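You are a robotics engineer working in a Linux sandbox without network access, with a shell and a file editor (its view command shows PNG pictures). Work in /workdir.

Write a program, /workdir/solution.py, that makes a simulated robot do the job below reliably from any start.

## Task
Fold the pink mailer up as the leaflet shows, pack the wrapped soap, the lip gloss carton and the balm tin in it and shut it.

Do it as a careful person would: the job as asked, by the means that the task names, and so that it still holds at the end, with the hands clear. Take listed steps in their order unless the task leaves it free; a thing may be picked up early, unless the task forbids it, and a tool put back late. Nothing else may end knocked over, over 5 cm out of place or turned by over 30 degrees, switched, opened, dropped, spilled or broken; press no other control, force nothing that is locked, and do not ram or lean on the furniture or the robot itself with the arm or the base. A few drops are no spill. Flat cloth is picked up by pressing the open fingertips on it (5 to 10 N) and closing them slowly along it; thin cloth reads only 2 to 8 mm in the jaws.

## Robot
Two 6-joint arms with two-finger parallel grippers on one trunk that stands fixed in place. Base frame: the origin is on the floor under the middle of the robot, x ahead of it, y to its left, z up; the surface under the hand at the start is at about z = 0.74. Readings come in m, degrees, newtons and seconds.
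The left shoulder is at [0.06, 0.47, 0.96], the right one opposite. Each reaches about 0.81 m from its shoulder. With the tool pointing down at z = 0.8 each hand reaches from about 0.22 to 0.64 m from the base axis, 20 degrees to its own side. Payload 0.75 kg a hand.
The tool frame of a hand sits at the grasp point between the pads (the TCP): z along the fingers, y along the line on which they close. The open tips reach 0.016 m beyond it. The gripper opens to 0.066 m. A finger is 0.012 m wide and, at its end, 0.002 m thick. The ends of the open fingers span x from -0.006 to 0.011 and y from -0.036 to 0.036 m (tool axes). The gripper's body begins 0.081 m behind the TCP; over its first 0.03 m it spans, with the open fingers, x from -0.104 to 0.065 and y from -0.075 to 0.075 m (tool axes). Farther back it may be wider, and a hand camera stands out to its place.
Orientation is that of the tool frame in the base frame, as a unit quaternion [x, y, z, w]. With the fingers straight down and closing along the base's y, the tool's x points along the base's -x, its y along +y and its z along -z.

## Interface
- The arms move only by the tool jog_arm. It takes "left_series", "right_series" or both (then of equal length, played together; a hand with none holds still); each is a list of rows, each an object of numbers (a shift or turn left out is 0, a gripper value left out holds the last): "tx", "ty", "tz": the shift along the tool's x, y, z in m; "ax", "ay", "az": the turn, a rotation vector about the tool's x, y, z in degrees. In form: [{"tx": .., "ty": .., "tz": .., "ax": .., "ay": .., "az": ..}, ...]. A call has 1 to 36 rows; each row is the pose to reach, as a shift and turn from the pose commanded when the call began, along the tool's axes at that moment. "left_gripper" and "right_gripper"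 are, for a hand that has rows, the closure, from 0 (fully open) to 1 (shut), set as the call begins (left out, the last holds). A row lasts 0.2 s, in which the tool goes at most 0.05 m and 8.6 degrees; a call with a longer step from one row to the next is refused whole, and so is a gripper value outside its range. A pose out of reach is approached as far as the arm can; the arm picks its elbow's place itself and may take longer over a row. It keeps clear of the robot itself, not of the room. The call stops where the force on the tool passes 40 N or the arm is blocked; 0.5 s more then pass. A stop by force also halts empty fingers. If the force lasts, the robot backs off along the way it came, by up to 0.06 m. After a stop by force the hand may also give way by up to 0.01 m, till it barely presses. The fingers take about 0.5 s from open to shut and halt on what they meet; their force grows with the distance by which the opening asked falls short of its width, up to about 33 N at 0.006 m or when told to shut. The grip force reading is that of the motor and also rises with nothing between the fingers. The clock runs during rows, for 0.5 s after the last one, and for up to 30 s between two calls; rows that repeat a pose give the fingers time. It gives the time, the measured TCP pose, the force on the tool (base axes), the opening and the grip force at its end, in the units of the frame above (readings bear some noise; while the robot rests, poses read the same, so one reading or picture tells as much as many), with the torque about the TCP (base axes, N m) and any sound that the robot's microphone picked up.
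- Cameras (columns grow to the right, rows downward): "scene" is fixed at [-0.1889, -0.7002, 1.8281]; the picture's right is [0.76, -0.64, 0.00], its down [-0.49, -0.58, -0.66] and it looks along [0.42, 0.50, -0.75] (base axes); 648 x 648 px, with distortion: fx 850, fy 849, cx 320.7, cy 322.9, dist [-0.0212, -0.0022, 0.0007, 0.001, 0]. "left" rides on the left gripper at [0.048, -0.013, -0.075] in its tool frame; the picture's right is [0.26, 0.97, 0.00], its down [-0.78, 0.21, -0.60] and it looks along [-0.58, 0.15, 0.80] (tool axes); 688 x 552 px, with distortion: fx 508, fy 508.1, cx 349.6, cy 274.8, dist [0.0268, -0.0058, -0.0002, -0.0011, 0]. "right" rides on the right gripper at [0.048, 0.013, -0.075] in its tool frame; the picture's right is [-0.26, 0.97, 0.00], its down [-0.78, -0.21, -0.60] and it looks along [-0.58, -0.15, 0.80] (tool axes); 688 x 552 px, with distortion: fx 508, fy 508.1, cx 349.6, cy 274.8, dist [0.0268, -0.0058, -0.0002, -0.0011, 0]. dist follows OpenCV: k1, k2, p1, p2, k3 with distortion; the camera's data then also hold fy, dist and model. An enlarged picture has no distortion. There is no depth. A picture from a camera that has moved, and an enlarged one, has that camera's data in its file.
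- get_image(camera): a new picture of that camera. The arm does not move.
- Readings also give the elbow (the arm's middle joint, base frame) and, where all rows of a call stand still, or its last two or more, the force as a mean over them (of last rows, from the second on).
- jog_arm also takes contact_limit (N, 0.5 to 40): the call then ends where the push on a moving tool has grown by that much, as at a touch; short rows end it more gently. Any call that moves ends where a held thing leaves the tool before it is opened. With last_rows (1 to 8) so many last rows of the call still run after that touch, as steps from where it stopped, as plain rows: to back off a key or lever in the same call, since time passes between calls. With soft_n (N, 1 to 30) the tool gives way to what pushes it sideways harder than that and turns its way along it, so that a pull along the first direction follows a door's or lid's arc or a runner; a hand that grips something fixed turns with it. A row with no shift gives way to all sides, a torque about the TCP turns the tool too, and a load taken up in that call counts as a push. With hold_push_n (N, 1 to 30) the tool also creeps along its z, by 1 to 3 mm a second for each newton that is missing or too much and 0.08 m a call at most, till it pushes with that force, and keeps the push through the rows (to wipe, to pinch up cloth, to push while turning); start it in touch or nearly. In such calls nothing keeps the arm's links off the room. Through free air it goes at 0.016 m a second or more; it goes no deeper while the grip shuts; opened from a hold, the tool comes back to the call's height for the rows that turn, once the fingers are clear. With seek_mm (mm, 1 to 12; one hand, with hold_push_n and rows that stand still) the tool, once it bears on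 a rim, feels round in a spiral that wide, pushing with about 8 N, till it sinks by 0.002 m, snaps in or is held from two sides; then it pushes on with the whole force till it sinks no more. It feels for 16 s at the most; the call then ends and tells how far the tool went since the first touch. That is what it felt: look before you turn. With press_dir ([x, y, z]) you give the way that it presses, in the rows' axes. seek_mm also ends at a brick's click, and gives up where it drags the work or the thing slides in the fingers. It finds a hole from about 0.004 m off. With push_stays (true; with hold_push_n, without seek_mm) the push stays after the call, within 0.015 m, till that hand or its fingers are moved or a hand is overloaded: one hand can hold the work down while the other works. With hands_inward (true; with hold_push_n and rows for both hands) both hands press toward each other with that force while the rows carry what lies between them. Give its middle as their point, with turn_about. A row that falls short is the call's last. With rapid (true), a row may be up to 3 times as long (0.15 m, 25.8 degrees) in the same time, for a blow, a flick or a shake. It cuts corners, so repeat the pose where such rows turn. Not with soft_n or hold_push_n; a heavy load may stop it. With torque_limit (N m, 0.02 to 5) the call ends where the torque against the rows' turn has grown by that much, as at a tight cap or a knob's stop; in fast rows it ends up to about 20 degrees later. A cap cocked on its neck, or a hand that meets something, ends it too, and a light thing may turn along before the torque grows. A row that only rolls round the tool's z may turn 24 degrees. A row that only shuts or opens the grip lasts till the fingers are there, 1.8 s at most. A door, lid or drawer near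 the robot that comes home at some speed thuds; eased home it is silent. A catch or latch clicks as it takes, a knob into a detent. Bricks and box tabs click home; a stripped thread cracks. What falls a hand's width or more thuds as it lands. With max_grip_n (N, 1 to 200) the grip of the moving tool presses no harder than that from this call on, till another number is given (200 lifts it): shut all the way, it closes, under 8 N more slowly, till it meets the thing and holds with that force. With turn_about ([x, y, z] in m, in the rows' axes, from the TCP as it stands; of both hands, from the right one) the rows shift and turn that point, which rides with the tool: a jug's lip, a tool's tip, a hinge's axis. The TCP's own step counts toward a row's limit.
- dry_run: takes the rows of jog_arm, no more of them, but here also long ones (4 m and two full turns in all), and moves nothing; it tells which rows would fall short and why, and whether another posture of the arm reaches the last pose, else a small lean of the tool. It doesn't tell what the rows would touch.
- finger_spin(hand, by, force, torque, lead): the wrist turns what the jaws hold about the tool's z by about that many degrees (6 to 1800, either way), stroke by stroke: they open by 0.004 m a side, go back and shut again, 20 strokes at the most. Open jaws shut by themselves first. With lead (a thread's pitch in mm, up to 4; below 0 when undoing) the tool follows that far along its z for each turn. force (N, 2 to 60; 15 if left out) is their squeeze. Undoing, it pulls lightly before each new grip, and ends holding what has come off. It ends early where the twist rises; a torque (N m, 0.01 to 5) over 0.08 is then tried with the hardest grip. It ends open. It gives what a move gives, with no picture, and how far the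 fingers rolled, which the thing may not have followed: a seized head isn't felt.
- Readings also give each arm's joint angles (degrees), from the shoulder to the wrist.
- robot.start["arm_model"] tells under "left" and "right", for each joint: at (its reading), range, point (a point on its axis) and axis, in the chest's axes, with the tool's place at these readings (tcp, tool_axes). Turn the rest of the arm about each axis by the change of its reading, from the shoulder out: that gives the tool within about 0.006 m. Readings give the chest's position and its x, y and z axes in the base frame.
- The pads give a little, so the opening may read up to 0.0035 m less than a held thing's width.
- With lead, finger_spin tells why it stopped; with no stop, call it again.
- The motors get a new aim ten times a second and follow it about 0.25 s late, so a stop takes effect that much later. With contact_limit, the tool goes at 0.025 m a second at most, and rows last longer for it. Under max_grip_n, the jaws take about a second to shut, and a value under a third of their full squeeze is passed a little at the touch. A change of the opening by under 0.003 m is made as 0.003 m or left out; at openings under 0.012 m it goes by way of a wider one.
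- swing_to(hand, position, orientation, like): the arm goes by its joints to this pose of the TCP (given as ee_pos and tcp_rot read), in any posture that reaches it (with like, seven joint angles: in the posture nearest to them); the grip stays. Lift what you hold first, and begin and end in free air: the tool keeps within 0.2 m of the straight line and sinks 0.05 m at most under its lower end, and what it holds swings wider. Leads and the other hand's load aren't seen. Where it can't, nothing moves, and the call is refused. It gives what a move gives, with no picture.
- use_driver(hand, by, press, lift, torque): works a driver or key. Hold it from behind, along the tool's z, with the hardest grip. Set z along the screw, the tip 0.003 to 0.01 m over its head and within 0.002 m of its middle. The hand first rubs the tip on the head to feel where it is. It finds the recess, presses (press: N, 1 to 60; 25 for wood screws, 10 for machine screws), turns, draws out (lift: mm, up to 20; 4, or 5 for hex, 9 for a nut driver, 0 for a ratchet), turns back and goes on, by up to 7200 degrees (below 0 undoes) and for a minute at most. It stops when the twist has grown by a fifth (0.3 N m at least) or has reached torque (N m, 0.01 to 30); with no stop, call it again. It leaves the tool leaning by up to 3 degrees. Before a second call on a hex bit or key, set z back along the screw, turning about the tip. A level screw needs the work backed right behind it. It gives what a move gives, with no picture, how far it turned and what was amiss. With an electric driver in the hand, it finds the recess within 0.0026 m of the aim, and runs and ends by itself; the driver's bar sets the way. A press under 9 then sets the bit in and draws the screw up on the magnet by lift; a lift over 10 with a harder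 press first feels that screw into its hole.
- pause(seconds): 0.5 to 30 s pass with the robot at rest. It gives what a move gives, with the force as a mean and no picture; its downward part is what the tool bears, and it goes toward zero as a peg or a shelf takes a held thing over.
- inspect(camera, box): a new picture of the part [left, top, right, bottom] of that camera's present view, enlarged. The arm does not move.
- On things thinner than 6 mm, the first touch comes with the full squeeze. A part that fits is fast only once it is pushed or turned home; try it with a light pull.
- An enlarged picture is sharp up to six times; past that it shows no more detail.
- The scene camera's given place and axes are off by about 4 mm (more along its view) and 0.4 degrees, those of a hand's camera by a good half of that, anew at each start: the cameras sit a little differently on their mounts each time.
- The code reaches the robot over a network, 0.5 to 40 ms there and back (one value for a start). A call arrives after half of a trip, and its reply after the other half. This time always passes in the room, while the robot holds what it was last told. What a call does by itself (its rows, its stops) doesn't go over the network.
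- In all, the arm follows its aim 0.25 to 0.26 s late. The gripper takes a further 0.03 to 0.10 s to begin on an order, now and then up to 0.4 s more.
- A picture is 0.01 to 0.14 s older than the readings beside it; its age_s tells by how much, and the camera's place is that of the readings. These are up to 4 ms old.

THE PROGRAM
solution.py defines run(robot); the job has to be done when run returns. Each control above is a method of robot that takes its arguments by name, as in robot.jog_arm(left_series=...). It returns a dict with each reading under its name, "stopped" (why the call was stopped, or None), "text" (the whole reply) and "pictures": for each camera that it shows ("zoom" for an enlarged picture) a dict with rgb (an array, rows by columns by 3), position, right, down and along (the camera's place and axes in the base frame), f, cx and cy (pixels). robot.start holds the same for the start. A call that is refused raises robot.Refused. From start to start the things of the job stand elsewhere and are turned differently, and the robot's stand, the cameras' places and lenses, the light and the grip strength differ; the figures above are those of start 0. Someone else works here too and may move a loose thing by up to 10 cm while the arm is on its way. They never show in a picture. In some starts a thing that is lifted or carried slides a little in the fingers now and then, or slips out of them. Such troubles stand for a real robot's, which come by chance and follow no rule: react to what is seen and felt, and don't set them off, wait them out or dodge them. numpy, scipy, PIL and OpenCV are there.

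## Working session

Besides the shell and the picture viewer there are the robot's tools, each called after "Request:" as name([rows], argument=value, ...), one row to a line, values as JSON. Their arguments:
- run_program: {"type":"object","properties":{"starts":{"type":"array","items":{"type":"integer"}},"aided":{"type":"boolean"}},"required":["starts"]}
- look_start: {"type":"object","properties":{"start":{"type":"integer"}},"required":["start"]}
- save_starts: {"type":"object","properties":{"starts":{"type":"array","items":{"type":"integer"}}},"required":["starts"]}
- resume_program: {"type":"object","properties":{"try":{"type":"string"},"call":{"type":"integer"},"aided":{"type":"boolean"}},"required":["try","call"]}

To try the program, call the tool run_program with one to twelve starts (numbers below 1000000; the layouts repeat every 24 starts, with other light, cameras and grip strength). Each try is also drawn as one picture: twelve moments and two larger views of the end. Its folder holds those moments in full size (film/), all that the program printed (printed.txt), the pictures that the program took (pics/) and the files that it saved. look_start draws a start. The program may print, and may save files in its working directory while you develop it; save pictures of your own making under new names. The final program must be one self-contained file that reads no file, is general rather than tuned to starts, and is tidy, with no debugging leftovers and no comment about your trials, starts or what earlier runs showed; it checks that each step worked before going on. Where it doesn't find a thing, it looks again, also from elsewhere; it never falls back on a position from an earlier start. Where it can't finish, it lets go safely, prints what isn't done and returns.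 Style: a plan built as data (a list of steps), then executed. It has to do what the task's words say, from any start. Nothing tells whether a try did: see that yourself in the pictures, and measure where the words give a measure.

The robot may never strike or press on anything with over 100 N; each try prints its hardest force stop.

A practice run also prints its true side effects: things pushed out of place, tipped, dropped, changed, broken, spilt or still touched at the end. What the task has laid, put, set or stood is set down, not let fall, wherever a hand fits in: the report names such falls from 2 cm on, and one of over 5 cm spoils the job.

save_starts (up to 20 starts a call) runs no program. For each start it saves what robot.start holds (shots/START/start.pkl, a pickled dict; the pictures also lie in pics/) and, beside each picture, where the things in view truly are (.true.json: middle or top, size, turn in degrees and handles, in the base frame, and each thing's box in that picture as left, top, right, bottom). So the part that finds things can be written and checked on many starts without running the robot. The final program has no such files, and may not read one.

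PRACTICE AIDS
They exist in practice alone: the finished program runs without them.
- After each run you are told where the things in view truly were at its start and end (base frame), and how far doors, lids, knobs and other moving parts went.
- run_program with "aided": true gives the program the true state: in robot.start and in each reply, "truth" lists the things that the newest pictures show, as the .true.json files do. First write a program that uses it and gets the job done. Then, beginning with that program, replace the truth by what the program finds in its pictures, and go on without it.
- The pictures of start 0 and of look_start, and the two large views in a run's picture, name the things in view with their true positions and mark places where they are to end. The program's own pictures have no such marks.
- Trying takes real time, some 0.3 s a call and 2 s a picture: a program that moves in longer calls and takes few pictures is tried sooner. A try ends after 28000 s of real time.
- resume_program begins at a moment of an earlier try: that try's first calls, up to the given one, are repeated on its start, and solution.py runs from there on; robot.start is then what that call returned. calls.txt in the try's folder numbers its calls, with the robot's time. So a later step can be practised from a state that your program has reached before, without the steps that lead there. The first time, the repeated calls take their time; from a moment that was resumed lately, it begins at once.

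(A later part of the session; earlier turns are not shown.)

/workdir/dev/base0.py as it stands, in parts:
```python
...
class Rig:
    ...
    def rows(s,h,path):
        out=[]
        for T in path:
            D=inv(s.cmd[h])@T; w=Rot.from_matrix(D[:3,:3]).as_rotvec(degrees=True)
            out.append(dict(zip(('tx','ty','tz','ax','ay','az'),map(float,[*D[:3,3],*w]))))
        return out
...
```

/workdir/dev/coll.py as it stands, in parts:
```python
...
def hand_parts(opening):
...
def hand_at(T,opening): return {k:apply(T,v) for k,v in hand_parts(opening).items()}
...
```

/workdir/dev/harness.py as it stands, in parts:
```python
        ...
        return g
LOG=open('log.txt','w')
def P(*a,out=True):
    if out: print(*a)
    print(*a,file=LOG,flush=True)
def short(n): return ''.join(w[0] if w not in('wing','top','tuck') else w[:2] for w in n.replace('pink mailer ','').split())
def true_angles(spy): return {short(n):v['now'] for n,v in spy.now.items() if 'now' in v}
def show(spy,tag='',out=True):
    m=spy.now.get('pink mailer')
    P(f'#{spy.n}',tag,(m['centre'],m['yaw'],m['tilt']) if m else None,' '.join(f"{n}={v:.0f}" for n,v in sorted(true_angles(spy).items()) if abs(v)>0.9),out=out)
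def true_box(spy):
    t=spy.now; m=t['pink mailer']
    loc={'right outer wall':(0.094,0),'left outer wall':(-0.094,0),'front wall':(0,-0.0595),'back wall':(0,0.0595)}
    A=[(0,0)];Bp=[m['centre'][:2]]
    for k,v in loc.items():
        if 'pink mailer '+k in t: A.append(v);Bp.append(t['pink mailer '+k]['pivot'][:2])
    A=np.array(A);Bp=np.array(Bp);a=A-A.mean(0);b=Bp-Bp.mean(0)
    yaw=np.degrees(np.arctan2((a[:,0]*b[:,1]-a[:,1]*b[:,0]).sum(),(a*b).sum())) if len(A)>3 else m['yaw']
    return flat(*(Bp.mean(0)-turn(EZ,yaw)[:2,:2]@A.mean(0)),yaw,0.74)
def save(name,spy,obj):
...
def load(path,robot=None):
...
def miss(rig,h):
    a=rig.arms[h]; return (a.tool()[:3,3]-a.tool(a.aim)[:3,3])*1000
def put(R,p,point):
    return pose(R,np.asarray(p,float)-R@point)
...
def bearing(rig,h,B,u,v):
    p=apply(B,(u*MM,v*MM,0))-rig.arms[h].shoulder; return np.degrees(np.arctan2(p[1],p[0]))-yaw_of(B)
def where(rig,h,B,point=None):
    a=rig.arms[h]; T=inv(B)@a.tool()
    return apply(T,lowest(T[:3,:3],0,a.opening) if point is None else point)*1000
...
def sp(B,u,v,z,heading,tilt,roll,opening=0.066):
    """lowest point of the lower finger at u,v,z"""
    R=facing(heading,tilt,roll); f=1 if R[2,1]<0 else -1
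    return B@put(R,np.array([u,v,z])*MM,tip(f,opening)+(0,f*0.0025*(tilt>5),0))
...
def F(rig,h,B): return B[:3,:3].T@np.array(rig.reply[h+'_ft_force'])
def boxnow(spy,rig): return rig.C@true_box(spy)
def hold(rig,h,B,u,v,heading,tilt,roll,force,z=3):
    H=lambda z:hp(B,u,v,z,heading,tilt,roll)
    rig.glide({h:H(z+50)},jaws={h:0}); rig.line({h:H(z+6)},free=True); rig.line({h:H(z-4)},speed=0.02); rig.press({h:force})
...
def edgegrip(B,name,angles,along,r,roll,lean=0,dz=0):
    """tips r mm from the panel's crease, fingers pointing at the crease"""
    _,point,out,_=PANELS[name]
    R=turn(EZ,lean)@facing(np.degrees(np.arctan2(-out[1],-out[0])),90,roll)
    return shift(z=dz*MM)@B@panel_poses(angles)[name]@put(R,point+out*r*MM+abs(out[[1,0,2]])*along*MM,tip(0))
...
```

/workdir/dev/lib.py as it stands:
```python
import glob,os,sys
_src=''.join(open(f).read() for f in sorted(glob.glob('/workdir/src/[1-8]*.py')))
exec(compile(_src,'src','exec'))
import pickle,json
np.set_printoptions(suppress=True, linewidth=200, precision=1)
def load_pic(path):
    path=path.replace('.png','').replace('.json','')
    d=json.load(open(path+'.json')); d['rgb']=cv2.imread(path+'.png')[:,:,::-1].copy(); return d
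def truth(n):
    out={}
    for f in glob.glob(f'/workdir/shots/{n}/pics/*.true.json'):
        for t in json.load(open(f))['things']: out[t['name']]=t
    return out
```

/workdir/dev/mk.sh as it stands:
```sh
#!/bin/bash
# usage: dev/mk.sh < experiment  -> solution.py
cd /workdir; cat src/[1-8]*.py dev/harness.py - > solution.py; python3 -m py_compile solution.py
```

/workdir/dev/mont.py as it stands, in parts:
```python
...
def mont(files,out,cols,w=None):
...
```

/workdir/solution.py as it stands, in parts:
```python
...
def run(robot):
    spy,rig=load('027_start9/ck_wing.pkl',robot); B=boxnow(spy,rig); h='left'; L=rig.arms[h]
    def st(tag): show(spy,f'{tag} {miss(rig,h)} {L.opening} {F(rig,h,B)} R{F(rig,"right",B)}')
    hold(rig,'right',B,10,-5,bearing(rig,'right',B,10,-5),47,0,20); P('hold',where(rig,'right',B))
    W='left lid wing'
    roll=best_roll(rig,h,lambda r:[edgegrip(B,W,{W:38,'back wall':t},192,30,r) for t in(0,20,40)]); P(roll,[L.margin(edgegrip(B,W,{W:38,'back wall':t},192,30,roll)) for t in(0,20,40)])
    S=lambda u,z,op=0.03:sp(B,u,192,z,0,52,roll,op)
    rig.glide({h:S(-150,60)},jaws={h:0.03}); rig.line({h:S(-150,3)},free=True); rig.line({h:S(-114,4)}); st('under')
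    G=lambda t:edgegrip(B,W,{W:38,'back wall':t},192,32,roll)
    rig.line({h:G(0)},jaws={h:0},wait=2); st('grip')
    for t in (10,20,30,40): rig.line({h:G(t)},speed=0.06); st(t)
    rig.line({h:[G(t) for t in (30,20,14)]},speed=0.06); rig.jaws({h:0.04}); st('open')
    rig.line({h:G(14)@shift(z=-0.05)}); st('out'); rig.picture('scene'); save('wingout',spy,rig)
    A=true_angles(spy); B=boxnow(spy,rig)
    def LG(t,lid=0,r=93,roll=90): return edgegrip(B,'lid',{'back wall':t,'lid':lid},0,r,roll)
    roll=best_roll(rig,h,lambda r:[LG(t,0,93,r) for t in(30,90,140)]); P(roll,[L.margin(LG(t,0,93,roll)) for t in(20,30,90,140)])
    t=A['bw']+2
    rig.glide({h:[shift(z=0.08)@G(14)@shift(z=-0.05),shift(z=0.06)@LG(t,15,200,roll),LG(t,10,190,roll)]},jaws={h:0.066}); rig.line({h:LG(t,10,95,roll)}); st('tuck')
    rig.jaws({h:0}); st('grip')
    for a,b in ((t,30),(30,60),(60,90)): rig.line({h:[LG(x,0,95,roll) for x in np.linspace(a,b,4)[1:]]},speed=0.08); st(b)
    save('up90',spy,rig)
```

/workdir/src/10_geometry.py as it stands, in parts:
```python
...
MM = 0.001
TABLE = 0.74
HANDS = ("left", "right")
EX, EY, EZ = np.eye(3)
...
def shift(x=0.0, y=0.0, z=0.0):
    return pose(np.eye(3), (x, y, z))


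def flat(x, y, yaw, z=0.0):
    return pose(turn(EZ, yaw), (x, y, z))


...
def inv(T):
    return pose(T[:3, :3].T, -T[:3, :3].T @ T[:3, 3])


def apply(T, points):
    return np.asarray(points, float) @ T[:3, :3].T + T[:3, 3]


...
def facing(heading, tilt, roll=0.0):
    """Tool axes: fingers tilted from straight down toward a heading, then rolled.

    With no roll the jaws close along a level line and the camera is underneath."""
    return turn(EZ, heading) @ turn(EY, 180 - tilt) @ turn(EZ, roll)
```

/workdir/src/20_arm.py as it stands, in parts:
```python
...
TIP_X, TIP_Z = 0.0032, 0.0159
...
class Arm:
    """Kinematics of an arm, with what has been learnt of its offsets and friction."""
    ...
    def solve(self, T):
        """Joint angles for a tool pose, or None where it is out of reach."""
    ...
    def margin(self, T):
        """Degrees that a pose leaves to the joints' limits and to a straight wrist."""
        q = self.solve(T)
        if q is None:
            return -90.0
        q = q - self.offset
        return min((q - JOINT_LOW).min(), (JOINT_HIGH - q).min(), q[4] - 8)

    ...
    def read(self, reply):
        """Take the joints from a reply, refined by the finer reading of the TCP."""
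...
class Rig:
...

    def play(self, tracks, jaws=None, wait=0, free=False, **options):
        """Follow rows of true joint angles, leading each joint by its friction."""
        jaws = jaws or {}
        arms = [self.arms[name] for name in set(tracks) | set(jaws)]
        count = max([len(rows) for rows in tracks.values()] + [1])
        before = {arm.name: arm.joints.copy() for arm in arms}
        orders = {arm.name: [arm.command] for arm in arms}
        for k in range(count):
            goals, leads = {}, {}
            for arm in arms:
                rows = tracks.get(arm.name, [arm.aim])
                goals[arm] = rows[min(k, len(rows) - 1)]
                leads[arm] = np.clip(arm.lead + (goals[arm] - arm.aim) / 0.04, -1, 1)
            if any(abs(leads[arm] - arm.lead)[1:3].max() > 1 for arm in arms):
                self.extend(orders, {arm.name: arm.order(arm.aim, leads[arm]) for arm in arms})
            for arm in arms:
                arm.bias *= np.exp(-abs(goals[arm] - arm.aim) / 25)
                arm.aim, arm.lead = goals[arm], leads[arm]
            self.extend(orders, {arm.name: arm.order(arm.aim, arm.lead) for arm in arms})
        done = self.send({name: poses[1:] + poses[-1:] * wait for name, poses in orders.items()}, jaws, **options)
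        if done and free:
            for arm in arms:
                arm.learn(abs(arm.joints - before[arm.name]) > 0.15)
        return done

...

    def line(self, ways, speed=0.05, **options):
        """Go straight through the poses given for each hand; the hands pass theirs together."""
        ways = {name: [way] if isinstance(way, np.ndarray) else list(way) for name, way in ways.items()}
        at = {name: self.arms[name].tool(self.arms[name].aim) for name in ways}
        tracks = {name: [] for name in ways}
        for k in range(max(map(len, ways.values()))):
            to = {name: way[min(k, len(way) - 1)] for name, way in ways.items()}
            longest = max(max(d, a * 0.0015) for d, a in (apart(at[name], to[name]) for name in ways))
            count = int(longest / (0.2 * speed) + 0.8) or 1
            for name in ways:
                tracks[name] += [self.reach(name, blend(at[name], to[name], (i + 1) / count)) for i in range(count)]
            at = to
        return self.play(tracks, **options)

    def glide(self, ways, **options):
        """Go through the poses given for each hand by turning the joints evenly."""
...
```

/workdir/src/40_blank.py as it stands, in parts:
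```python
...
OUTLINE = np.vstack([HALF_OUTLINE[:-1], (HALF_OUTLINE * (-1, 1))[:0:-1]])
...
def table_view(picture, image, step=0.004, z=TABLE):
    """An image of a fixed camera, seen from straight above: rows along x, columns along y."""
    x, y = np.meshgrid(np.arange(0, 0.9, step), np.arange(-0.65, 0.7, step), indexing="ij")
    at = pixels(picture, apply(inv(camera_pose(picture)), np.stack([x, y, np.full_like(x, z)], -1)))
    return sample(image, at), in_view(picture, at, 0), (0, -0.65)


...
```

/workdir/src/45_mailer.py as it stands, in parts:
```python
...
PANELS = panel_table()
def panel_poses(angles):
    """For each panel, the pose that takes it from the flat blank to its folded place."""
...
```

```bash
cd /workdir; cat >> dev/lib.py <<'E'
_h=open('/workdir/dev/harness.py').read().replace("LOG=open('log.txt','w')","LOG=open(os.devnull,'w')")
exec(compile(_h,'harness','exec'))
exec(compile(open('/workdir/dev/coll.py').read(),'coll','exec'))
ARMS={h:Arm(h) for h in HANDS}
E
cat > /tmp/t.py <<'E'
exec(open('/workdir/dev/lib.py').read())
L=ARMS['left'];R=ARMS['right']
W='left lid wing'
for B in (flat(.371,.185,-44,TABLE),flat(.37,.24,-90,TABLE),flat(.37,.2,-65,TABLE)):
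  print('B')
  for w in (38,10):
    for roll in (90,-90):
        print(w,roll,[round(L.margin(edgegrip(B,W,{W:w,'back wall':t},192,32,roll))) for t in range(0,181,15)])
    print('  z',[round(min(p[:,2].min() for p in hand_at(edgegrip(B,W,{W:w,'back wall':t},192,32,-90),0).values())*1000-740) for t in range(0,181,15)])
E
python3 /tmp/t.py
```

```text
B
38 90 [31, 23, 2, -6, 9, 11, 17, 19, 8, -3, -13, -23, -31]
38 -90 [32, 23, 4, -8, 5, -2, -8, -15, -12, -2, -12, -22, -30]
  z [13, 42, 69, 85, 87, 82, 72, 39, 3, -51, -102, -145, -179]
10 90 [11, 18, 23, 17, 12, 8, -8, -6, -6, -5, -5, -10, -17]
10 -90 [12, 19, 24, 17, 2, -13, -15, -13, -9, -3, -3, -9, -17]
  z [-54, -23, 10, 43, 58, 67, 72, 55, 35, 11, -28, -66, -99]
B
38 90 [14, 24, 33, 39, 42, 33, 27, 18, 7, -4, -13, -20, -26]
38 -90 [13, 24, 32, 39, 32, 7, -17, 6, 8, -4, -13, -20, -26]
  z [13, 42, 69, 85, 87, 82, 72, 39, 3, -51, -102, -145, -179]
10 90 [-3, 4, 11, 18, 23, 26, 28, 27, 23, 16, 9, 2, -5]
10 -90 [-4, 4, 11, 18, 23, 24, 3, -17, 6, 17, 10, 2, -5]
  z [-54, -23, 10, 43, 58, 67, 72, 55, 35, 11, -28, -66, -99]
B
38 90 [30, 37, 36, 26, 10, -3, -14, -12, -25, -34, -41, -35, -32]
38 -90 [29, 37, 37, 27, 11, -7, -18, -16, -24, -33, -41, -37, -33]
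  z [13, 42, 69, 85, 87, 82, 72, 39, 3, -51, -102, -145, -179]
10 90 [11, 17, 24, 29, 33, 27, 21, 17, 14, 5, -5, -12, -18]
10 -90 [10, 17, 24, 30, 20, 0, -13, 11, 14, 5, -5, -13, -18]
  z [-54, -23, 10, 43, 58, 67, 72, 55, 35, 11, -28, -66, -99]
```

```bash
cd /workdir; cat > /tmp/t.py <<'E'
exec(open('/workdir/dev/lib.py').read())
print(list(truth(0).keys())[-8:]); 
t=truth(0); print(t['project board'])
for n in range(24):
    t=truth(n); m=t['pink mailer']; b=t.get('project board',{})
    B=flat(*m['centre'][:2],m['yaw'],TABLE); o=apply(B,np.insert(OUTLINE,2,0,1))
    print(n,m['centre'][:2],m['yaw'],'x %.2f..%.2f ymin %.2f'%(o[:,0].min(),o[:,0].max(),o[:,1].min()),'rR %.2f'%np.hypot(m['centre'][0]-.06,m['centre'][1]+.47),b.get('centre',[0,0])[:2],b.get('yaw'))
ims=[]
for n in range(24):
    p=load_pic(f'/workdir/shots/{n}/pics/000_scene')
    v,s,c=table_view(p,p['rgb'],0.006); v=(v*s[...,None])[::-1,::-1].copy()
    for x in(0.2,0.4,0.6): cv2.line(v,(0,int((0.9-x)/0.006)),(300,int((0.9-x)/0.006)),(0,255,255),1)
    cv2.line(v,(int(0.7/0.006),0),(int(0.7/0.006),300),(0,255,255),1); cv2.putText(v,str(n),(2,14),0,0.5,(255,255,255))
    ims.append(v[:,:,::-1])
sys.path.insert(0,'/workdir/dev'); from mont import mont; mont(ims,'/workdir/out/lay.png',6)
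E
python3 /tmp/t.py
```

```text
['pink mailer right inner wall', 'pink mailer right back ear', 'pink mailer front wall', 'pink mailer back wall', 'pink mailer right lid wing', 'pink mailer lid', 'pink mailer left outer wall', 'pink mailer left front ear']
{'name': 'project board', 'centre': [0.372, -0.335, 0.743], 'size': [0.14, 0.26, 0.006], 'yaw': -180.0, 'tilt': 0, 'foot_top_z': [0.74, 0.746], 'box': [-5, -8, 36, 108]}
0 [0.354, 0.098] -117.0 x 0.19..0.64 ymin -0.13 rR 0.64 [0.372, -0.335] -180.0
1 [0.353, 0.077] -77.0 x 0.21..0.65 ymin -0.15 rR 0.62 [0.434, -0.311] -4.0
2 [0.41, 0.28] -64.0 x 0.25..0.70 ymin 0.05 rR 0.83 [0.531, -0.157] -133.0
3 [0.409, 0.287] -56.0 x 0.24..0.69 ymin 0.07 rR 0.83 [0.465, -0.171] 170.0
4 [0.365, 0.237] -61.0 x 0.20..0.65 ymin 0.01 rR 0.77 [0.366, -0.218] -158.0
5 [0.3, 0.141] -105.0 x 0.15..0.60 ymin -0.09 rR 0.66 [0.358, -0.277] 17.0
6 [0.371, 0.141] -87.0 x 0.24..0.67 ymin -0.09 rR 0.69 [0.515, -0.168] 86.0
7 [0.384, 0.16] -77.0 x 0.24..0.68 ymin -0.07 rR 0.71 [0.487, -0.234] 28.0
8 [0.32, 0.16] -73.0 x 0.17..0.62 ymin -0.07 rR 0.68 [0.396, -0.169] 88.0
9 [0.357, 0.155] -78.0 x 0.22..0.66 ymin -0.08 rR 0.69 [0.381, -0.32] 53.0
10 [0.323, 0.198] -59.0 x 0.16..0.61 ymin -0.02 rR 0.72 [0.395, -0.28] 111.0
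11 [0.411, 0.129] -59.0 x 0.25..0.69 ymin -0.09 rR 0.69 [0.459, -0.263] 81.0
12 [0.287, 0.268] -61.0 x 0.13..0.57 ymin 0.05 rR 0.77 [0.34, -0.178] -158.0
13 [0.29, 0.147] -63.0 x 0.13..0.58 ymin -0.08 rR 0.66 [0.403, -0.315] -161.0
14 [0.355, 0.141] -57.0 x 0.19..0.64 ymin -0.08 rR 0.68 [0.442, -0.21] -169.0
15 [0.423, 0.23] -83.0 x 0.29..0.72 ymin -0.00 rR 0.79 [0, 0] None
16 [0.413, 0.206] -87.0 x 0.29..0.71 ymin -0.02 rR 0.76 [0.488, -0.226] 61.0
17 [0.31, 0.118] -72.0 x 0.16..0.61 ymin -0.11 rR 0.64 [0, 0] None
18 [0.364, 0.239] -71.0 x 0.21..0.66 ymin 0.01 rR 0.77 [0.391, -0.171] 10.0
19 [0.379, 0.194] -74.0 x 0.23..0.68 ymin -0.04 rR 0.74 [0, 0] None
20 [0.36, 0.107] -114.0 x 0.20..0.65 ymin -0.12 rR 0.65 [0.478, -0.263] -174.0
21 [0.281, 0.2] -64.0 x 0.12..0.57 ymin -0.03 rR 0.71 [0.408, -0.158] 92.0
22 [0.311, 0.23] -59.0 x 0.15..0.59 ymin 0.01 rR 0.74 [0.381, -0.212] 79.0
23 [0.301, 0.061] -92.0 x 0.18..0.60 ymin -0.17 rR 0.58 [0.419, -0.244] 99.0
```

View /workdir/out/lay.png

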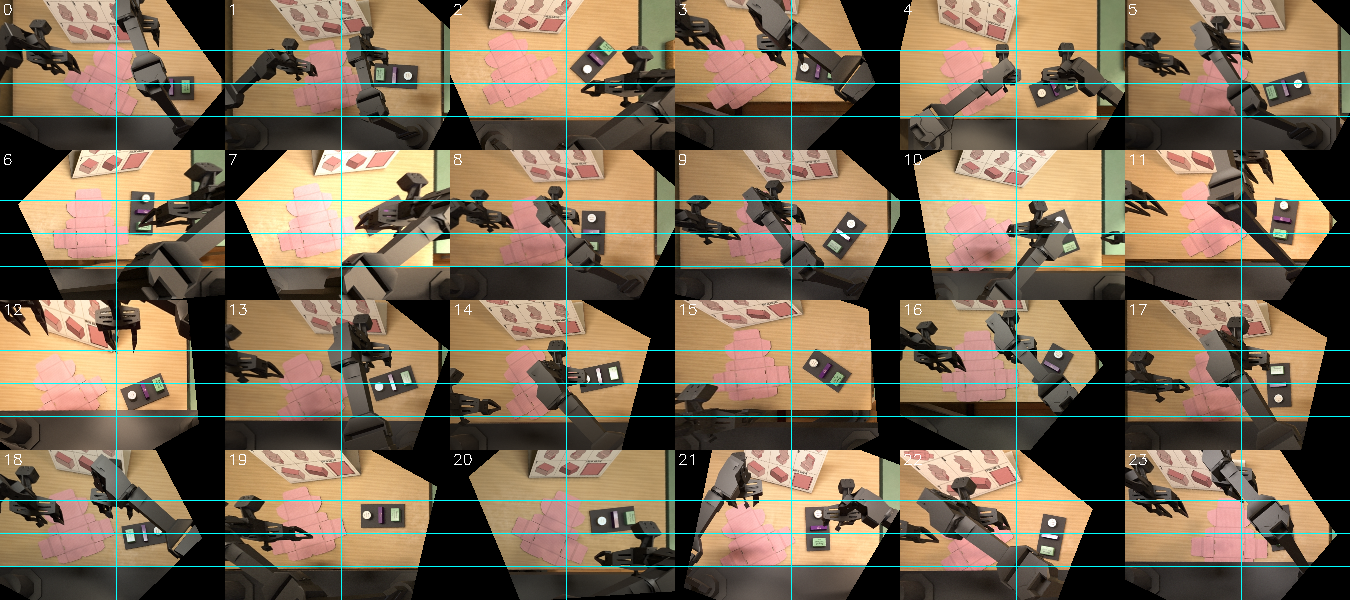

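```bash
cd /workdir; cat >> dev/coll.py <<'E'
import functools,itertools
@functools.lru_cache(None)
def hand_cloud(opening,step=0.006):
    pts=[];names=[]
    for n,p in hand_parts(opening).items():
        H=ConvexHull(p,qhull_options='QJ'); q=[]
        for s in H.simplices:
            a,b,c=p[s]; k=int(max(np.linalg.norm(a-b),np.linalg.norm(a-c),np.linalg.norm(b-c))/step)+1
            q+=[a+(b-a)*i/k+(c-a)*j/k for i in range(k+1) for j in range(k+1-i)]
        q=np.array(q); _,i=np.unique(np.round(q/(step*(0.6 if n[0]=='f' else 1.2))),axis=0,return_index=True); q=np.vstack([q[i],p])
        pts.append(q); names+=[n]*len(q)
    return np.vstack(pts),np.array(names)
_PL={n:ConvexHull(PANELS[n][3]).equations for n in PANELS}
def panel_gaps(pts,B,angles):
    out={}
    for n,T in panel_poses(angles).items():
        q=apply(inv(B@T),pts); e=_PL[n]
        d=np.maximum((q[:,:2]@e[:,:2].T+e[:,2]).max(1),0); out[n]=np.hypot(d,np.maximum(abs(q[:,2]-0.0015)-0.0015,0))
    return out
def clear(T,opening,B,angles,tipfree=0.02,touch=(),finger=0):
    """least gap (mm) of the hand to panels, table and stand; points within tipfree of the tip are ignored for the touched panels"""
    c,names=hand_cloud(round(opening,4)); w=apply(T,c); near=(c[:,2]>TIP_Z-tipfree)&(c[:,1]*finger>=0); best=(99,'')
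    for n,d in panel_gaps(w,B,angles).items():
        if n in touch or touch=='all': d=np.where(near,1,d)
        i=d.argmin(); best=min(best,(d[i]*1000,names[i]+'/'+short(n)))
    d=np.where(c[:,2]>TIP_Z-0.02,1,w[:,2]-TABLE); i=d.argmin(); best=min(best,(d[i]*1000,names[i]+'/table'))
    d=np.maximum(w[:,0]-0.18,w[:,2]-0.83); i=d.argmin(); best=min(best,(d[i]*1000,names[i]+'/stand'))
    return round(best[0],1),best[1]
def hands_gap(Ta,oa,Tb,ob):
    from scipy.spatial import cKDTree
    return round(cKDTree(apply(Ta,hand_cloud(round(oa,4))[0])).query(apply(Tb,hand_cloud(round(ob,4))[0]))[0].min()*1000)
E
cat >> dev/harness.py <<'E'
def tip_corners(finger,opening):
    return np.array([(x,s*(opening/2+y),TIP_Z) for x in(-0.0016,0.008) for y in(0,0.0025) for s in((finger,) if finger else(-1,1))])
def touching(B,panel,angles,spot,R,finger=0,opening=0.0,off=0):
    """tool pose with a fingertip on the outer face of a panel, and the way that it pushes"""
    T=panel_poses(angles)[panel]; n=T[:3,2]; p=apply(T,np.array([*spot,-off])*MM)
    c=tip_corners(finger,opening); mid=c.mean(0); lead=((c-mid)@R.T@n).max()
    return B@put(R,p-n*lead,mid),B[:3,:3]@n
E
cat > /tmp/t.py <<'E'
exec(open('/workdir/dev/lib.py').read())
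L=ARMS['left'];R=ARMS['right']
B=flat(.36,.19,-42,TABLE)
for th in (35,45,60,90,120,150,175):
    A={'back wall':th,'lid':4,'left lid wing':19}; res=[]
    for hd in range(-105,46,15):
        for tilt in range(0,101,15):
            for roll in range(-180,180,30):
                T,n=touching(B,'lid',A,(-55,180),facing(hd,tilt,roll)); m=L.margin(T)
                if m<12: continue
                c=clear(T,0,B,A,touch=('lid',))
                if c[0]>4: res.append((hd,tilt,roll,round(m),c[0]))
    print(th,len(res))
    by={}
    for r in res: by.setdefault(r[:2],[]).append(r[2])
    print('  ','; '.join(f'{k}:{v}' for k,v in by.items() if len(res)<150 or (k[0]%30==0 and k[1]%30==0)))
E
time python3 /tmp/t.py
```

```text
35 29
   (-90, 0):[-90]; (-60, 0):[-60]; (-30, 0):[-30]; (0, 0):[0]; (15, 15):[0]; (30, 0):[30]; (30, 15):[0, 30, 90]; (45, 15):[-180, -90, -60, -30, 0, 30, 60, 90, 120, 150]; (45, 45):[-180, -120, -90, -60, 0, 30, 60, 90, 120, 150]
45 21
   (-90, 75):[0]; (-60, 75):[-150]; (-60, 90):[-120, -90, -60, -30, 60, 90, 120]; (-45, 90):[-120]; (45, 15):[30]; (45, 30):[0, 30, 90]; (45, 45):[-180, 0, 30, 60, 90, 150]; (45, 60):[150]
60 55
   (-90, 60):[0]; (-90, 75):[-180, -150, -120, -90, -60, -30, 0, 90, 120, 150]; (-75, 75):[-180, -150, -120, -90, -60, -30, 0, 90, 120, 150]; (-75, 90):[-120, -90, -60, -30, 60, 90, 120]; (-60, 75):[-180, -150, -120, -90, -60, -30, 60, 90, 120, 150]; (-60, 90):[-120, -90, -60, -30, 60, 90, 120]; (-45, 75):[-120]; (-45, 90):[-120, -90, -60, -30, 60, 90, 120]; (-30, 90):[-120]; (45, 60):[-180]
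90 174
   (-90, 30):[0]; (-90, 60):[-180, -150, -120, -90, -60, -30, 0, 90, 120, 150]; (-60, 60):[-180, -150, -120, -90, -60, -30, 0, 90, 120, 150]; (-60, 90):[-180, -150, -120, -90, -60, -30, 60, 90, 120, 150]; (-30, 90):[-90]
120 331
   (-90, 0):[0]; (-90, 30):[-180, -150, -120, -90, -60, -30, 0, 90, 120, 150]; (-90, 60):[-180, -150, -120, -90, -60, -30, 0, 90, 120, 150]; (-90, 90):[-120, -90, -60, -30, 60, 90, 120]; (-60, 0):[30]; (-60, 30):[-180, -150, -120, -90, -60, -30, 0, 30, 120, 150]; (-60, 60):[-180, -150, -120, -90, -60, -30, 0, 90, 120, 150]; (-60, 90):[-120, -90, -60, -30, 60, 90, 120]; (-30, 0):[60]; (-30, 30):[-180, -150, -120, -90, -60, -30, 0, 30, 60, 150]; (-30, 60):[-180, -150, -120, -90, -60, -30, 60, 90, 120, 150]; (0, 0):[90]; (30, 0):[120]
150 418
   (-90, 0):[-180, -150, -120, -90, -60, -30, 0, 30, 60, 150]; (-90, 30):[-180, -150, -120, -90, -60, -30, 0, 90, 120, 150]; (-90, 60):[-180, -150, -120, -90, -60, -30, 0, 60, 90, 120, 150]; (-60, 0):[-180, -150, -120, -90, -60, -30, 0, 30, 60, 90]; (-60, 30):[-180, -150, -120, -90, -60, -30, 0, 30, 120, 150]; (-60, 60):[-180, -150, -120, -90, -60, -30, 60, 90, 120, 150]; (-30, 0):[-150, -120, -90, -60, -30, 0, 30, 60, 90, 120]; (-30, 60):[-180, -150, -120, -90, -60, -30, 60]; (0, 0):[-120, -90, -60, -30, 0, 30, 60, 90, 120, 150]; (30, 0):[-180, -90, -60, -30, 0, 30, 60, 90, 120, 150]; (30, 30):[-180, -150, -120, -30, 0, 30, 60, 90, 120, 150]
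175 266
   (-90, 0):[-180, -150, -120, -90, -60, -30, 0, 30, 60, 150]; (-90, 30):[-180, -150, -120, -90, -60, -30, 0, 90, 120, 150]; (-60, 0):[-180, -150, -120, -90, -60, -30, 0, 30, 60, 90]; (-60, 30):[-180, -150, -120, -90, -60, -30, 0, 120, 150]; (-30, 0):[-150, -120, -90, -60, -30, 0, 30, 60, 90, 120]; (0, 0):[-120, -90, -60, -30, 0, 30, 60, 90, 120, 150]; (30, 0):[-180, -90, -60, -30, 0, 30, 60, 90, 120, 150]
real	0m22.377s
user	0m22.456s
sys	0m0.052s
```

```bash
cd /workdir; cat > /tmp/t.py <<'E'
exec(open('/workdir/dev/lib.py').read())
L=ARMS['left'];R=ARMS['right']
B=flat(.36,.19,-42,TABLE); W='left lid wing'
for roll in (90,-90):
  for w in (38,20,5):
    print(roll,w)
    for lean in (-45,-30,-15,0,15,30):
        o=[]
        for th in (0,15,30,45,60,75,90,105,120):
            A={'back wall':th,W:w}; T=edgegrip(B,W,A,192,32,roll,lean); c=clear(T,0.003,B,A,tipfree=0.06,touch=(W,))
            o.append(f"{L.margin(T):3.0f}{' ' if c[0]>4 else '*'}")
        print('  ',f'{lean:3d}:',' '.join(o))
E
time python3 /tmp/t.py
```

```text
90 38
   -45:  20*  24   26   24    9    5   20   24*  32*
   -30:  29*  37   29   17   -9   12   15*  21*  30*
   -15:  35   27   18    2    8    8*  14*  22*  21*
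     0:  26   18   -2   -1    7   11*  17*  20*   8*
    15:   7  -12    2   10   13   18*  12*   3*  -6*
    30:  -5*  12   16*  18*  15*   5*  -5* -16* -27*
90 20
   -45:  14*  29   42   31   22    4   10   15   21*
   -30:  19*  32   30   21   12   -3    5*   9*  17*
   -15:  21*  30   21   12    5  -11*   2*   8*  15*
     0:  21*  21*  14    8   -8    3*   6*   9*   8*
    15:  17*   9*  -2* -14*  -5*  -9* -11* -13* -17*
    30: -14*  -3*   3*  -5* -12* -19* -26* -33* -39*
90 5
   -45:   6*  20*  34   36   26   17    2   10   15*
   -30:   8*  20*  33   27   17    9    0    2*   7*
   -15:   8*  18*  28   20   12    4   -1*  -0*   5*
     0:   5*  12*  18*  17   11*   7*  -3* -10*  -7*
    15:   1*   4*   4*  -2*  -9* -17* -23* -27* -29*
    30: -11* -13* -15* -22* -28* -33* -35* -33* -29*
-90 38
   -45:  21*  36   42   29   10    5   21   25   28*
   -30:  29*  40   30   17   -4    4    9    9*  12*
   -15:  35   28   19    5   -0  -17  -13   -7*  -1*
     0:  27   19   -0   -2    6   -1   -8  -16* -11*
    15:   9  -10    0    9   12   10*   2*  -7* -18*
    30:  -7*  10   15*  17*  15*   5*  -5* -15* -27*
-90 20
   -45:  13*  28   43   33   23    4    9   16   22*
   -30:  18*  31   31   22   13   -1   -3    8   14*
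   -15:  21*  31   22   13    5  -12  -14  -14*  -5*
     0:  21*  22*  15    8   -6    2    1   -6* -18*
    15:  17*  11*   0* -13*  -4*  -9* -11* -13* -16*
    30: -13*  -6*   3*  -5* -12* -19* -26* -33* -39*
-90 5
   -45:   5*  19*  34   37   27   18    1   12   16 
   -30:   8*  20*  33   28   18    9  -12    3    8*
   -15:   8*  18*  28   21   12   -5  -16   -8*  -2*
     0:   6*  13*  19*  12   -4  -17   -7   -9* -10*
    15:   2*   5*   6*  -1*  -8* -16* -23* -28* -29*
    30:  -8* -10* -14* -22* -28* -33* -35* -34* -30*
real	0m2.090s
user	0m2.216s
sys	0m0.056s
```

```bash
cd /workdir; python3 - <<'E'
s=open('src/20_arm.py').read()
s=s.replace('''    def play(self, tracks, jaws=None, wait=0, free=False, **options):
        """Follow rows of true joint angles, leading each joint by its friction."""
        jaws = jaws or {}
''','''    def play(self, tracks, jaws=None, pushes=None, wait=0, free=False, **options):
        """Follow rows of true joint angles, leading each joint by its friction."""
        jaws, pushes = jaws or {}, pushes or {}
''')
s=s.replace('''                arm.aim, arm.lead = goals[arm], leads[arm]
''','''                arm.aim, arm.lead = goals[arm], leads[arm]
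                arm.push = pushes[arm.name][k] if arm.name in pushes else arm.push
''')
s=s.replace('''    def line(self, ways, speed=0.05, **options):
        """Go straight through the poses given for each hand; the hands pass theirs together."""
''','''    def line(self, ways, speed=0.05, forces=None, **options):
        """Go straight through the poses given for each hand, pushing with the forces given for them."""
''')
s=s.replace('''        tracks = {name: [] for name in ways}
        for k in range(max(map(len, ways.values()))):
''','''        tracks, pushes = {name: [] for name in ways}, {name: [self.arms[name].push] for name in forces or {}}
        for k in range(max(map(len, ways.values()))):
''')
s=s.replace('''            at = to
        return self.play(tracks, **options)
''','''            for name, rows in pushes.items():
                rows += list(np.linspace(rows[-1], forces[name][k], count + 1)[1:])
            at = to
        return self.play(tracks, pushes={name: rows[1:] for name, rows in pushes.items()}, **options)
''')
open('src/20_arm.py','w').write(s)
E
cat >> dev/harness.py <<'E'
def lerp(x,table):
    t=np.array(table,float); return [np.interp(x,t[:,0],t[:,k]) for k in range(1,t.shape[1])]
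def status(spy,rig,B,tag,h='left'):
    o='right' if h=='left' else 'left'
    show(spy,f"{tag} m{B[:3,:3].T@miss(rig,h)} op{rig.arms[h].opening*1000:.0f} F{F(rig,h,B).round()} o{B[:3,:3].T@miss(rig,o)}")
E
dev/mk.sh <<'E'
def run(robot):
    spy,rig=load('027_start9/ck_wing.pkl',robot); B=boxnow(spy,rig); h='left'; L=rig.arms[h]
    st=lambda t:status(spy,rig,B,t)
    hold(rig,'right',B,25,-5,bearing(rig,'right',B,25,-5),47,0,22)
    W='left lid wing'; roll=90
    S=lambda u,z,op=0.03:sp(B,u,192,z,0,52,roll,op)
    rig.glide({h:S(-150,60)},jaws={h:0.03}); rig.line({h:S(-150,3)},free=True); rig.line({h:S(-114,4)})
    def G(t):
        w,lean=lerp(t,[(0,38,0),(15,34,-25),(35,25,-45),(60,15,-45),(120,10,-45)]); return edgegrip(B,W,{W:w,'back wall':t},192,30,roll,lean)
    N=lambda t:3.5*B[:3,:3]@panel_poses({'back wall':t})['lid'][:3,2]
    rig.line({h:G(0)},jaws={h:0},wait=2); st('grip')
    for a,b in ((0,30),(30,60),(60,90),(90,110)):
        ts=np.linspace(a,b,5)[1:]; rig.line({h:[G(t) for t in ts]},forces={h:[N(t) for t in ts]},speed=0.08); st(b)
    ts=(100,85,70,55); rig.line({h:[G(t) for t in ts]},forces={h:[0*EZ for t in ts]},speed=0.1); rig.jaws({h:0.04}); st('open')
    rig.line({h:G(55)@shift(z=-0.06)}); st('out'); save('half',spy,rig)
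    A0=true_angles(spy); B=boxnow(spy,rig)
    def K(t,off=0):
        hd,tilt=lerp(t,[(45,-58,88),(90,-58,65),(120,-58,40),(150,-58,10),(180,-58,0)])
        return touching(B,'lid',{'back wall':t,'lid':4},(-50,175),facing(hd,tilt,-90),off=off)
    t0=A0['bw']; P([round(L.margin(K(t)[0])) for t in range(45,181,15)],L.solve(K(t0,30)[0]),L.aim)
    rig.glide({h:[K(t0,20)[0]@shift(z=-0.12),K(t0,12)[0]]},jaws={h:0}); st('behind')
    def go(a,b,f=4):
        ks=[K(t) for t in np.linspace(a,b,5)[1:]]; rig.line({h:[k[0] for k in ks]},forces={h:[k[1]*f for k in ks]},speed=0.08); st(b)
    go(t0,90); go(90,125); save('b125',spy,rig)
E
```

```text
(no output)
```

Request:
resume_program(try="027_start9", call=77, aided=true)

```text
start 9: the program ran to its end; ended at 189 s after 22 calls; force stops 0; side effects: gift is still touched; gift lid is still touched; picture: runs/029_start9/film.png
truly, at the start (base frame, m): pink mailer middle [0.357, 0.155, 0.741], turned -78.0 degrees; wrapped soap middle [0.314, -0.269, 0.755], turned 53.0 degrees; pink mailer inside top [0.361, 0.156, 0.743], turned -78.0 degrees; lip gloss carton middle [0.381, -0.32, 0.755], turned 53.0 degrees; balm tin middle [0.445, -0.369, 0.754], turned 53.0 degrees; project board middle [0.381, -0.32, 0.743], turned 53.0 degrees; pink mailer right front ear middle [0.294, 0.023, 0.741], turned to -0.0 degrees (shut 90.0, open 0.0); pink mailer front wall middle [0.269, 0.136, 0.741], turned to 0.0 degrees (shut 90.0, open 0.0); pink mailer right outer wall middle [0.384, 0.033, 0.741], turned to -0.0 degrees (shut 90.0, open 0.0); pink mailer right wall top middle [0.391, -0.001, 0.741], turned to 0.0 degrees (shut 90.0, open 0.0); pink mailer right inner wall middle [0.398,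 -0.034, 0.741], turned to 0.0 degrees (shut 90.0, open 0.0); pink mailer right back ear middle [0.469, 0.061, 0.741], turned to 0.0 degrees (shut 90.0, open 0.0); pink mailer back wall middle [0.446, 0.174, 0.741], turned to -0.0 degrees (shut 90.0, open 0.0); pink mailer left front ear middle [0.245, 0.25, 0.741], turned to -0.0 degrees (shut 90.0, open 0.0); pink mailer left outer wall middle [0.331, 0.277, 0.741], turned to -0.0 degrees (shut 90.0, open 0.0); pink mailer left wall top middle [0.323, 0.312, 0.741], turned to 0.0 degrees (shut 90.0, open 0.0)
truly, at the end (base frame, m): pink mailer middle [0.361, 0.174, 0.741], turned -33.0 degrees; wrapped soap middle [0.314, -0.269, 0.755], turned 53.0 degrees; pink mailer inside top [0.363, 0.177, 0.743], turned -33.0 degrees; lip gloss carton middle [0.381, -0.32, 0.755], turned 53.0 degrees; balm tin middle [0.445, -0.369, 0.754], turned 53.0 degrees; pink mailer lid middle [0.37, 0.187, 0.853], turned to -9.2 degrees (shut 90.0, open 0.0); pink mailer back wall middle [0.386, 0.212, 0.77], turned to 115.6 degrees (shut 90.0, open 0.0); pink mailer left lid wing middle [0.278, 0.237, 0.852], turned to 18.8 degrees (shut 90.0, open 0.0); pink mailer front wall middle [0.312, 0.098, 0.742], turned to 0.0 degrees (shut 90.0, open 0.0); pink mailer right outer wall middle [0.466, 0.106, 0.742], turned to 0.1 degrees (shut 90.0, open 0.0); pink mailer right back ear middle [0.484, 0.149, 0.769], turned to 0.0 degrees (shut 90.0, open 0.0); pink mailer tuck flap middle [0.357, 0.167, 0.935], turned to -1.3 degrees (shut 90.0, open 0.0); pink mailer left back ear middle [0.289, 0.276, 0.769], turned to 0.2 degrees (shut 90.0, open 0.0); pink mailer right lid wing middle [0.458, 0.13, 0.854], turned to 0.0 degrees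 (shut 90.0, open 0.0); pink mailer right front ear middle [0.41, 0.036, 0.746], turned to 9.7 degrees (shut 90.0, open 0.0); pink mailer right wall top middle [0.495, 0.087, 0.742], turned to 0.1 degrees (shut 90.0, open 0.0)
truly, parts that move: pink mailer right front ear turns from 90 (shut) to 0 (open) degrees: -0 at the start, -0 to 9.7 on the way, 9.7 at the end; pink mailer front wall turns from 90 (shut) to 0 (open) degrees: 0 at the start, 0 to 0 on the way, 0 at the end; pink mailer right outer wall turns from 90 (shut) to 0 (open) degrees: -0 at the start, -0 to 0.1 on the way, 0.1 at the end; pink mailer right wall top turns from 90 (shut) to 0 (open) degrees: 0 at the start, 0 to 0.1 on the way, 0.1 at the end; pink mailer right inner wall turns from 90 (shut) to 0 (open) degrees: 0 at the start, 0 to 0 on the way, -0 at the end; pink mailer right back ear turns from 90 (shut) to 0 (open) degrees: 0 at the start, 0 to 0 on the way, 0 at the end; pink mailer back wall turns from 90 (shut) to 0 (open) degrees: -0 at the start, -0 to 115.6 on the way, 115.6 at the end; pink mailer left front ear turns from 90 (shut) to 0 (open) degrees: -0 at the start, -0 to -0 on the way, 0 at the end
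#86 grip m[ 1.6 -0.5 -0.2] op2 F[  9.   7. -14.] o[-1.2 -0.5 -0.5] ([0.373, 0.184, 0.741], -45.0, 0) bw=3 l=-2 llwi=37 rfe=10
#87 30 m[ 0.  -2.6 -1.9] op2 F[  1.  -2. -15.] o[-1.2 -0.6 -0.5] ([0.373, 0.184, 0.741], -45.0, 0) bw=30 l=2 llwi=27 rfe=10
#88 60 m[ 0.1 -2.9 -2.1] op2 F[ 10.  12. -10.] o[-1.3 -0.7 -0.6] ([0.372, 0.184, 0.741], -45.0, 0) bw=58 l=3 llwi=15 rfe=10
NOTE 89 ["left hand out of reach, approached as far as the arm can: row 4 (row 4: the arm can't take that pose from this posture; short by 0.005 m and 2.0 degrees)"]
#90 90 m[-0.4 -0.1 -0.2] op2 F[ 1. -1.  1.] o[-1.3 -0.7 -0.6] ([0.372, 0.184, 0.741], -45.0, 0) bw=86 l=3 llwi=11 rfe=10
NOTE 91 ["left hand out of reach, approached as far as the arm can: row 1 (row 1: the arm can't take that pose from this posture; short by 0.018 m and 6.0 degrees)"]
#92 110 m[-0.2  0.7  0. ] op2 F[ 1. -0.  0.] o[-1.4 -0.7 -0.7] ([0.371, 0.184, 0.741], -45.0, 0) bw=84 l=5 llwi=12 rfe=10
NOTE 93 ['left hand out of reach, approached as far as the arm can: row 1 (row 1: joint 4 at its end (1 is at the shoulder); short by 0.01 m and 3.0 degrees)']
#95 open m[-0.   1.   0.2] op40 F[ 0.  2. -2.] o[-1.5 -0.7 -0.7] ([0.371, 0.184, 0.741], -45.0, 0) bw=76 l=5 llwi=21 rfe=10
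#96 out m[-0.2 -0.6 -1. ] op40 F[ -4. -10.   0.] o[-1.6 -0.8 -0.6] ([0.371, 0.184, 0.741], -45.0, 0) bw=39 llwi=19 rfe=10
CK half 96
[13, 23, 32, 39, 47, 42, 32, 31, 29, 28] [ -9.7  61.4  85.9  69.4 100.4 -59.6] [-13.8  -3.1 139.2  61.   53.7 107.8]
#97 behind m[0.2 6.  8. ] op0 F[ 5. 14. -4.] o[-1.7 -0.8 -0.7] ([0.371, 0.184, 0.741], -45.0, 0) bw=39 llwi=19 rfe=10
#98 90 m[-0.6 -5.  -0.4] op0 F[ 8.  9. -8.] o[-1.8 -0.8 -0.6] ([0.371, 0.184, 0.741], -45.0, 0) bw=92 l=4 llwi=19 rfe=10
#99 125 m[0.9 6.5 2.2] op0 F[ 8. 15. -1.] o[-1.2 -0.6 -0.8] ([0.361, 0.174, 0.741], -33.0, 0) bw=116 l=-9 llwi=19 rfe=10 tuf=-1
CK b125 99
```

```bash
cd /workdir; cat > /tmp/t.py <<'E'
exec(open('/workdir/dev/lib.py').read())
L=ARMS['left'];R=ARMS['right']
W='left lid wing'
for B in (flat(.36,.19,-42,TABLE),flat(.36,.21,-54,TABLE)):
 for roll in (90,-90):
  for w in (20,0):
    print(roll,w)
    for lean in (-85,-70,-55,-40):
        o=[]
        for th in (30,45,60,75,90,105):
            A={'back wall':th,W:w}; T=edgegrip(B,W,A,198,34,roll,lean); c=clear(T,0.003,B,A,tipfree=0.06,touch=(W,)); q=L.solve(T)
            o.append(f"{q[3]:4.0f},{q[4]:3.0f},{q[5]:4.0f}{' ' if c[0]>4 else '*'}" if q is not None else '-'*14)
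        print('  ',f'{lean:3d}:','|'.join(o))
E
time python3 /tmp/t.py
```

```text
90 20
   -85:   36, 92, 136*|  33, 80, 140*|  27, 68, 150*|  17, 57, 167*|  -1, 51,-166*| -22, 53,-135*
   -70:   45, 80, 129 |  42, 67, 132 |  37, 54, 140 |  23, 40, 161 | -10, 33,-156 | -41, 42,-115 
   -55:   57, 69, 119 |  57, 56, 119 |  56, 41, 123 |  41, 22, 145 | -44, 17,-120 | -71, 39, -82 
   -40:   74, 61, 104 |  80, 49,  97 |  91, 34,  89 | 127, 14,  61 |-121, 24, -39 |-100, 48, -46 
90 0
   -85:   36, 93, 115*|  33, 81, 118*|  28, 69, 127*|  18, 58, 142*|   1, 51, 168*| -20, 52,-160*
   -70:   46, 85, 107 |  45, 73, 108 |  42, 59, 113 |  33, 45, 127 |   8, 33, 160 | -31, 35,-150 
   -55:   59, 79,  97 |  59, 67,  94 |  61, 54,  93 |  60, 37,  98 |  39, 16, 128 | -64, 20,-118 
   -40:   73, 76,  84 |  76, 66,  76 |  83, 55,  68 |  95, 41,  60 | 128, 22,  35 |-139, 25, -45 
-90 20
   -85:   37, 93, -44 |  33, 80, -39 |  27, 68, -30 |  17, 57, -13 |  -1, 51,  14 | -22, 53,  44 
   -70:   45, 80, -50 |  42, 67, -47 |  37, 54, -39 |  23, 40, -18 | -10, 34,  23 | -40, 42,  64 
   -55:   57, 69, -60 |  57, 56, -61 |  55, 41, -56 |  40, 22, -34 | -41, 18,  56 | -70, 39,  96 
   -40:   73, 61, -75 |  79, 49, -82 |  89, 34, -89 | 122, 13,-114 |-118, 22, 138 | -99, 48, 132 
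-90 0
   -85:   37, 94, -65 |  33, 81, -61 |  28, 69, -52 |  18, 58, -37 |   1, 51, -11 | -20, 52,  20 
   -70:   47, 85, -72 |  45, 73, -71 |  42, 60, -66 |  33, 45, -52 |   8, 33, -19 | -31, 35,  29 
   -55:   59, 79, -82 |  59, 67, -85 |  61, 54, -86 |  59, 37, -80 |  37, 16, -49 | -62, 20,  60 
   -40:   73, 76, -95 |  76, 66,-103 |  83, 55,-110 |  94, 40,-118 | 125, 20,-141 |-135, 24, 132 
90 20
   -85:   30,105, 136*|  26, 91, 137*|  22, 76, 141*|  15, 62, 152*|   1, 51, 172*| -22, 46,-155*
   -70:   38, 92, 132 |  35, 78, 130 |  32, 63, 132 |  26, 47, 141 |   6, 32, 167 | -39, 30,-138 
   -55:   48, 79, 124 |  48, 66, 119 |  48, 52, 116 |  48, 34, 118 |  30, 13, 141 | -88, 20, -89 
   -40:   61, 69, 112 |  65, 58, 103 |  73, 46,  91 |  89, 32,  75 | 142, 19,  27 |-145, 37, -32 
90 0
   -85:   31,107, 116*|  27, 92, 116*|  22, 78, 120*|  16, 64, 129*|   3, 52, 147*| -19, 46, 179*
   -70:   40, 97, 111 |  37, 84, 108 |  35, 69, 108 |  31, 54, 113 |  20, 38, 128 | -17, 27, 173 
   -55:   51, 89, 104 |  50, 77,  98 |  51, 64,  93 |  52, 49,  89 |  54, 31,  90 |  28,  6, 123 
   -40:   63, 84,  94 |  64, 74,  85 |  68, 64,  74 |  75, 52,  63 |  90, 39,  47 | 132, 26,  10 
-90 20
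   -85:   31,106, -43 |  27, 91, -43 |  22, 77, -38 |  15, 63, -28 |   1, 51,  -8 | -22, 46,  25 
   -70:   38, 92, -48 |  35, 78, -49 |  32, 63, -47 |  26, 48, -39 |   6, 33, -13 | -38, 31,  41 
   -55:   48, 80, -55 |  47, 66, -60 |  48, 52, -63 |  47, 35, -61 |  28, 14, -36 | -85, 20,  87 
   -40:   61, 70, -67 |  65, 58, -76 |  72, 46, -87 |  87, 31,-103 | 140, 17,-150 |-143, 35, 145 
-90 0
   -85:   31,107, -63 |  27, 92, -63 |  23, 78, -60 |  16, 64, -51 |   3, 52, -32 | -19, 46,  -1 
   -70:   41, 98, -68 |  38, 84, -71 |  35, 70, -71 |  31, 54, -66 |  19, 38, -51 | -17, 27,  -6 
   -55:   51, 90, -75 |  50, 78, -81 |  50, 64, -86 |  52, 49, -89 |  52, 31, -87 |  20,  7, -48 
   -40:   63, 84, -84 |  64, 74, -94 |  68, 64,-104 |  75, 52,-116 |  89, 38,-131 | 131, 24,-168 
real	0m1.518s
user	0m1.516s
sys	0m0.079s
```

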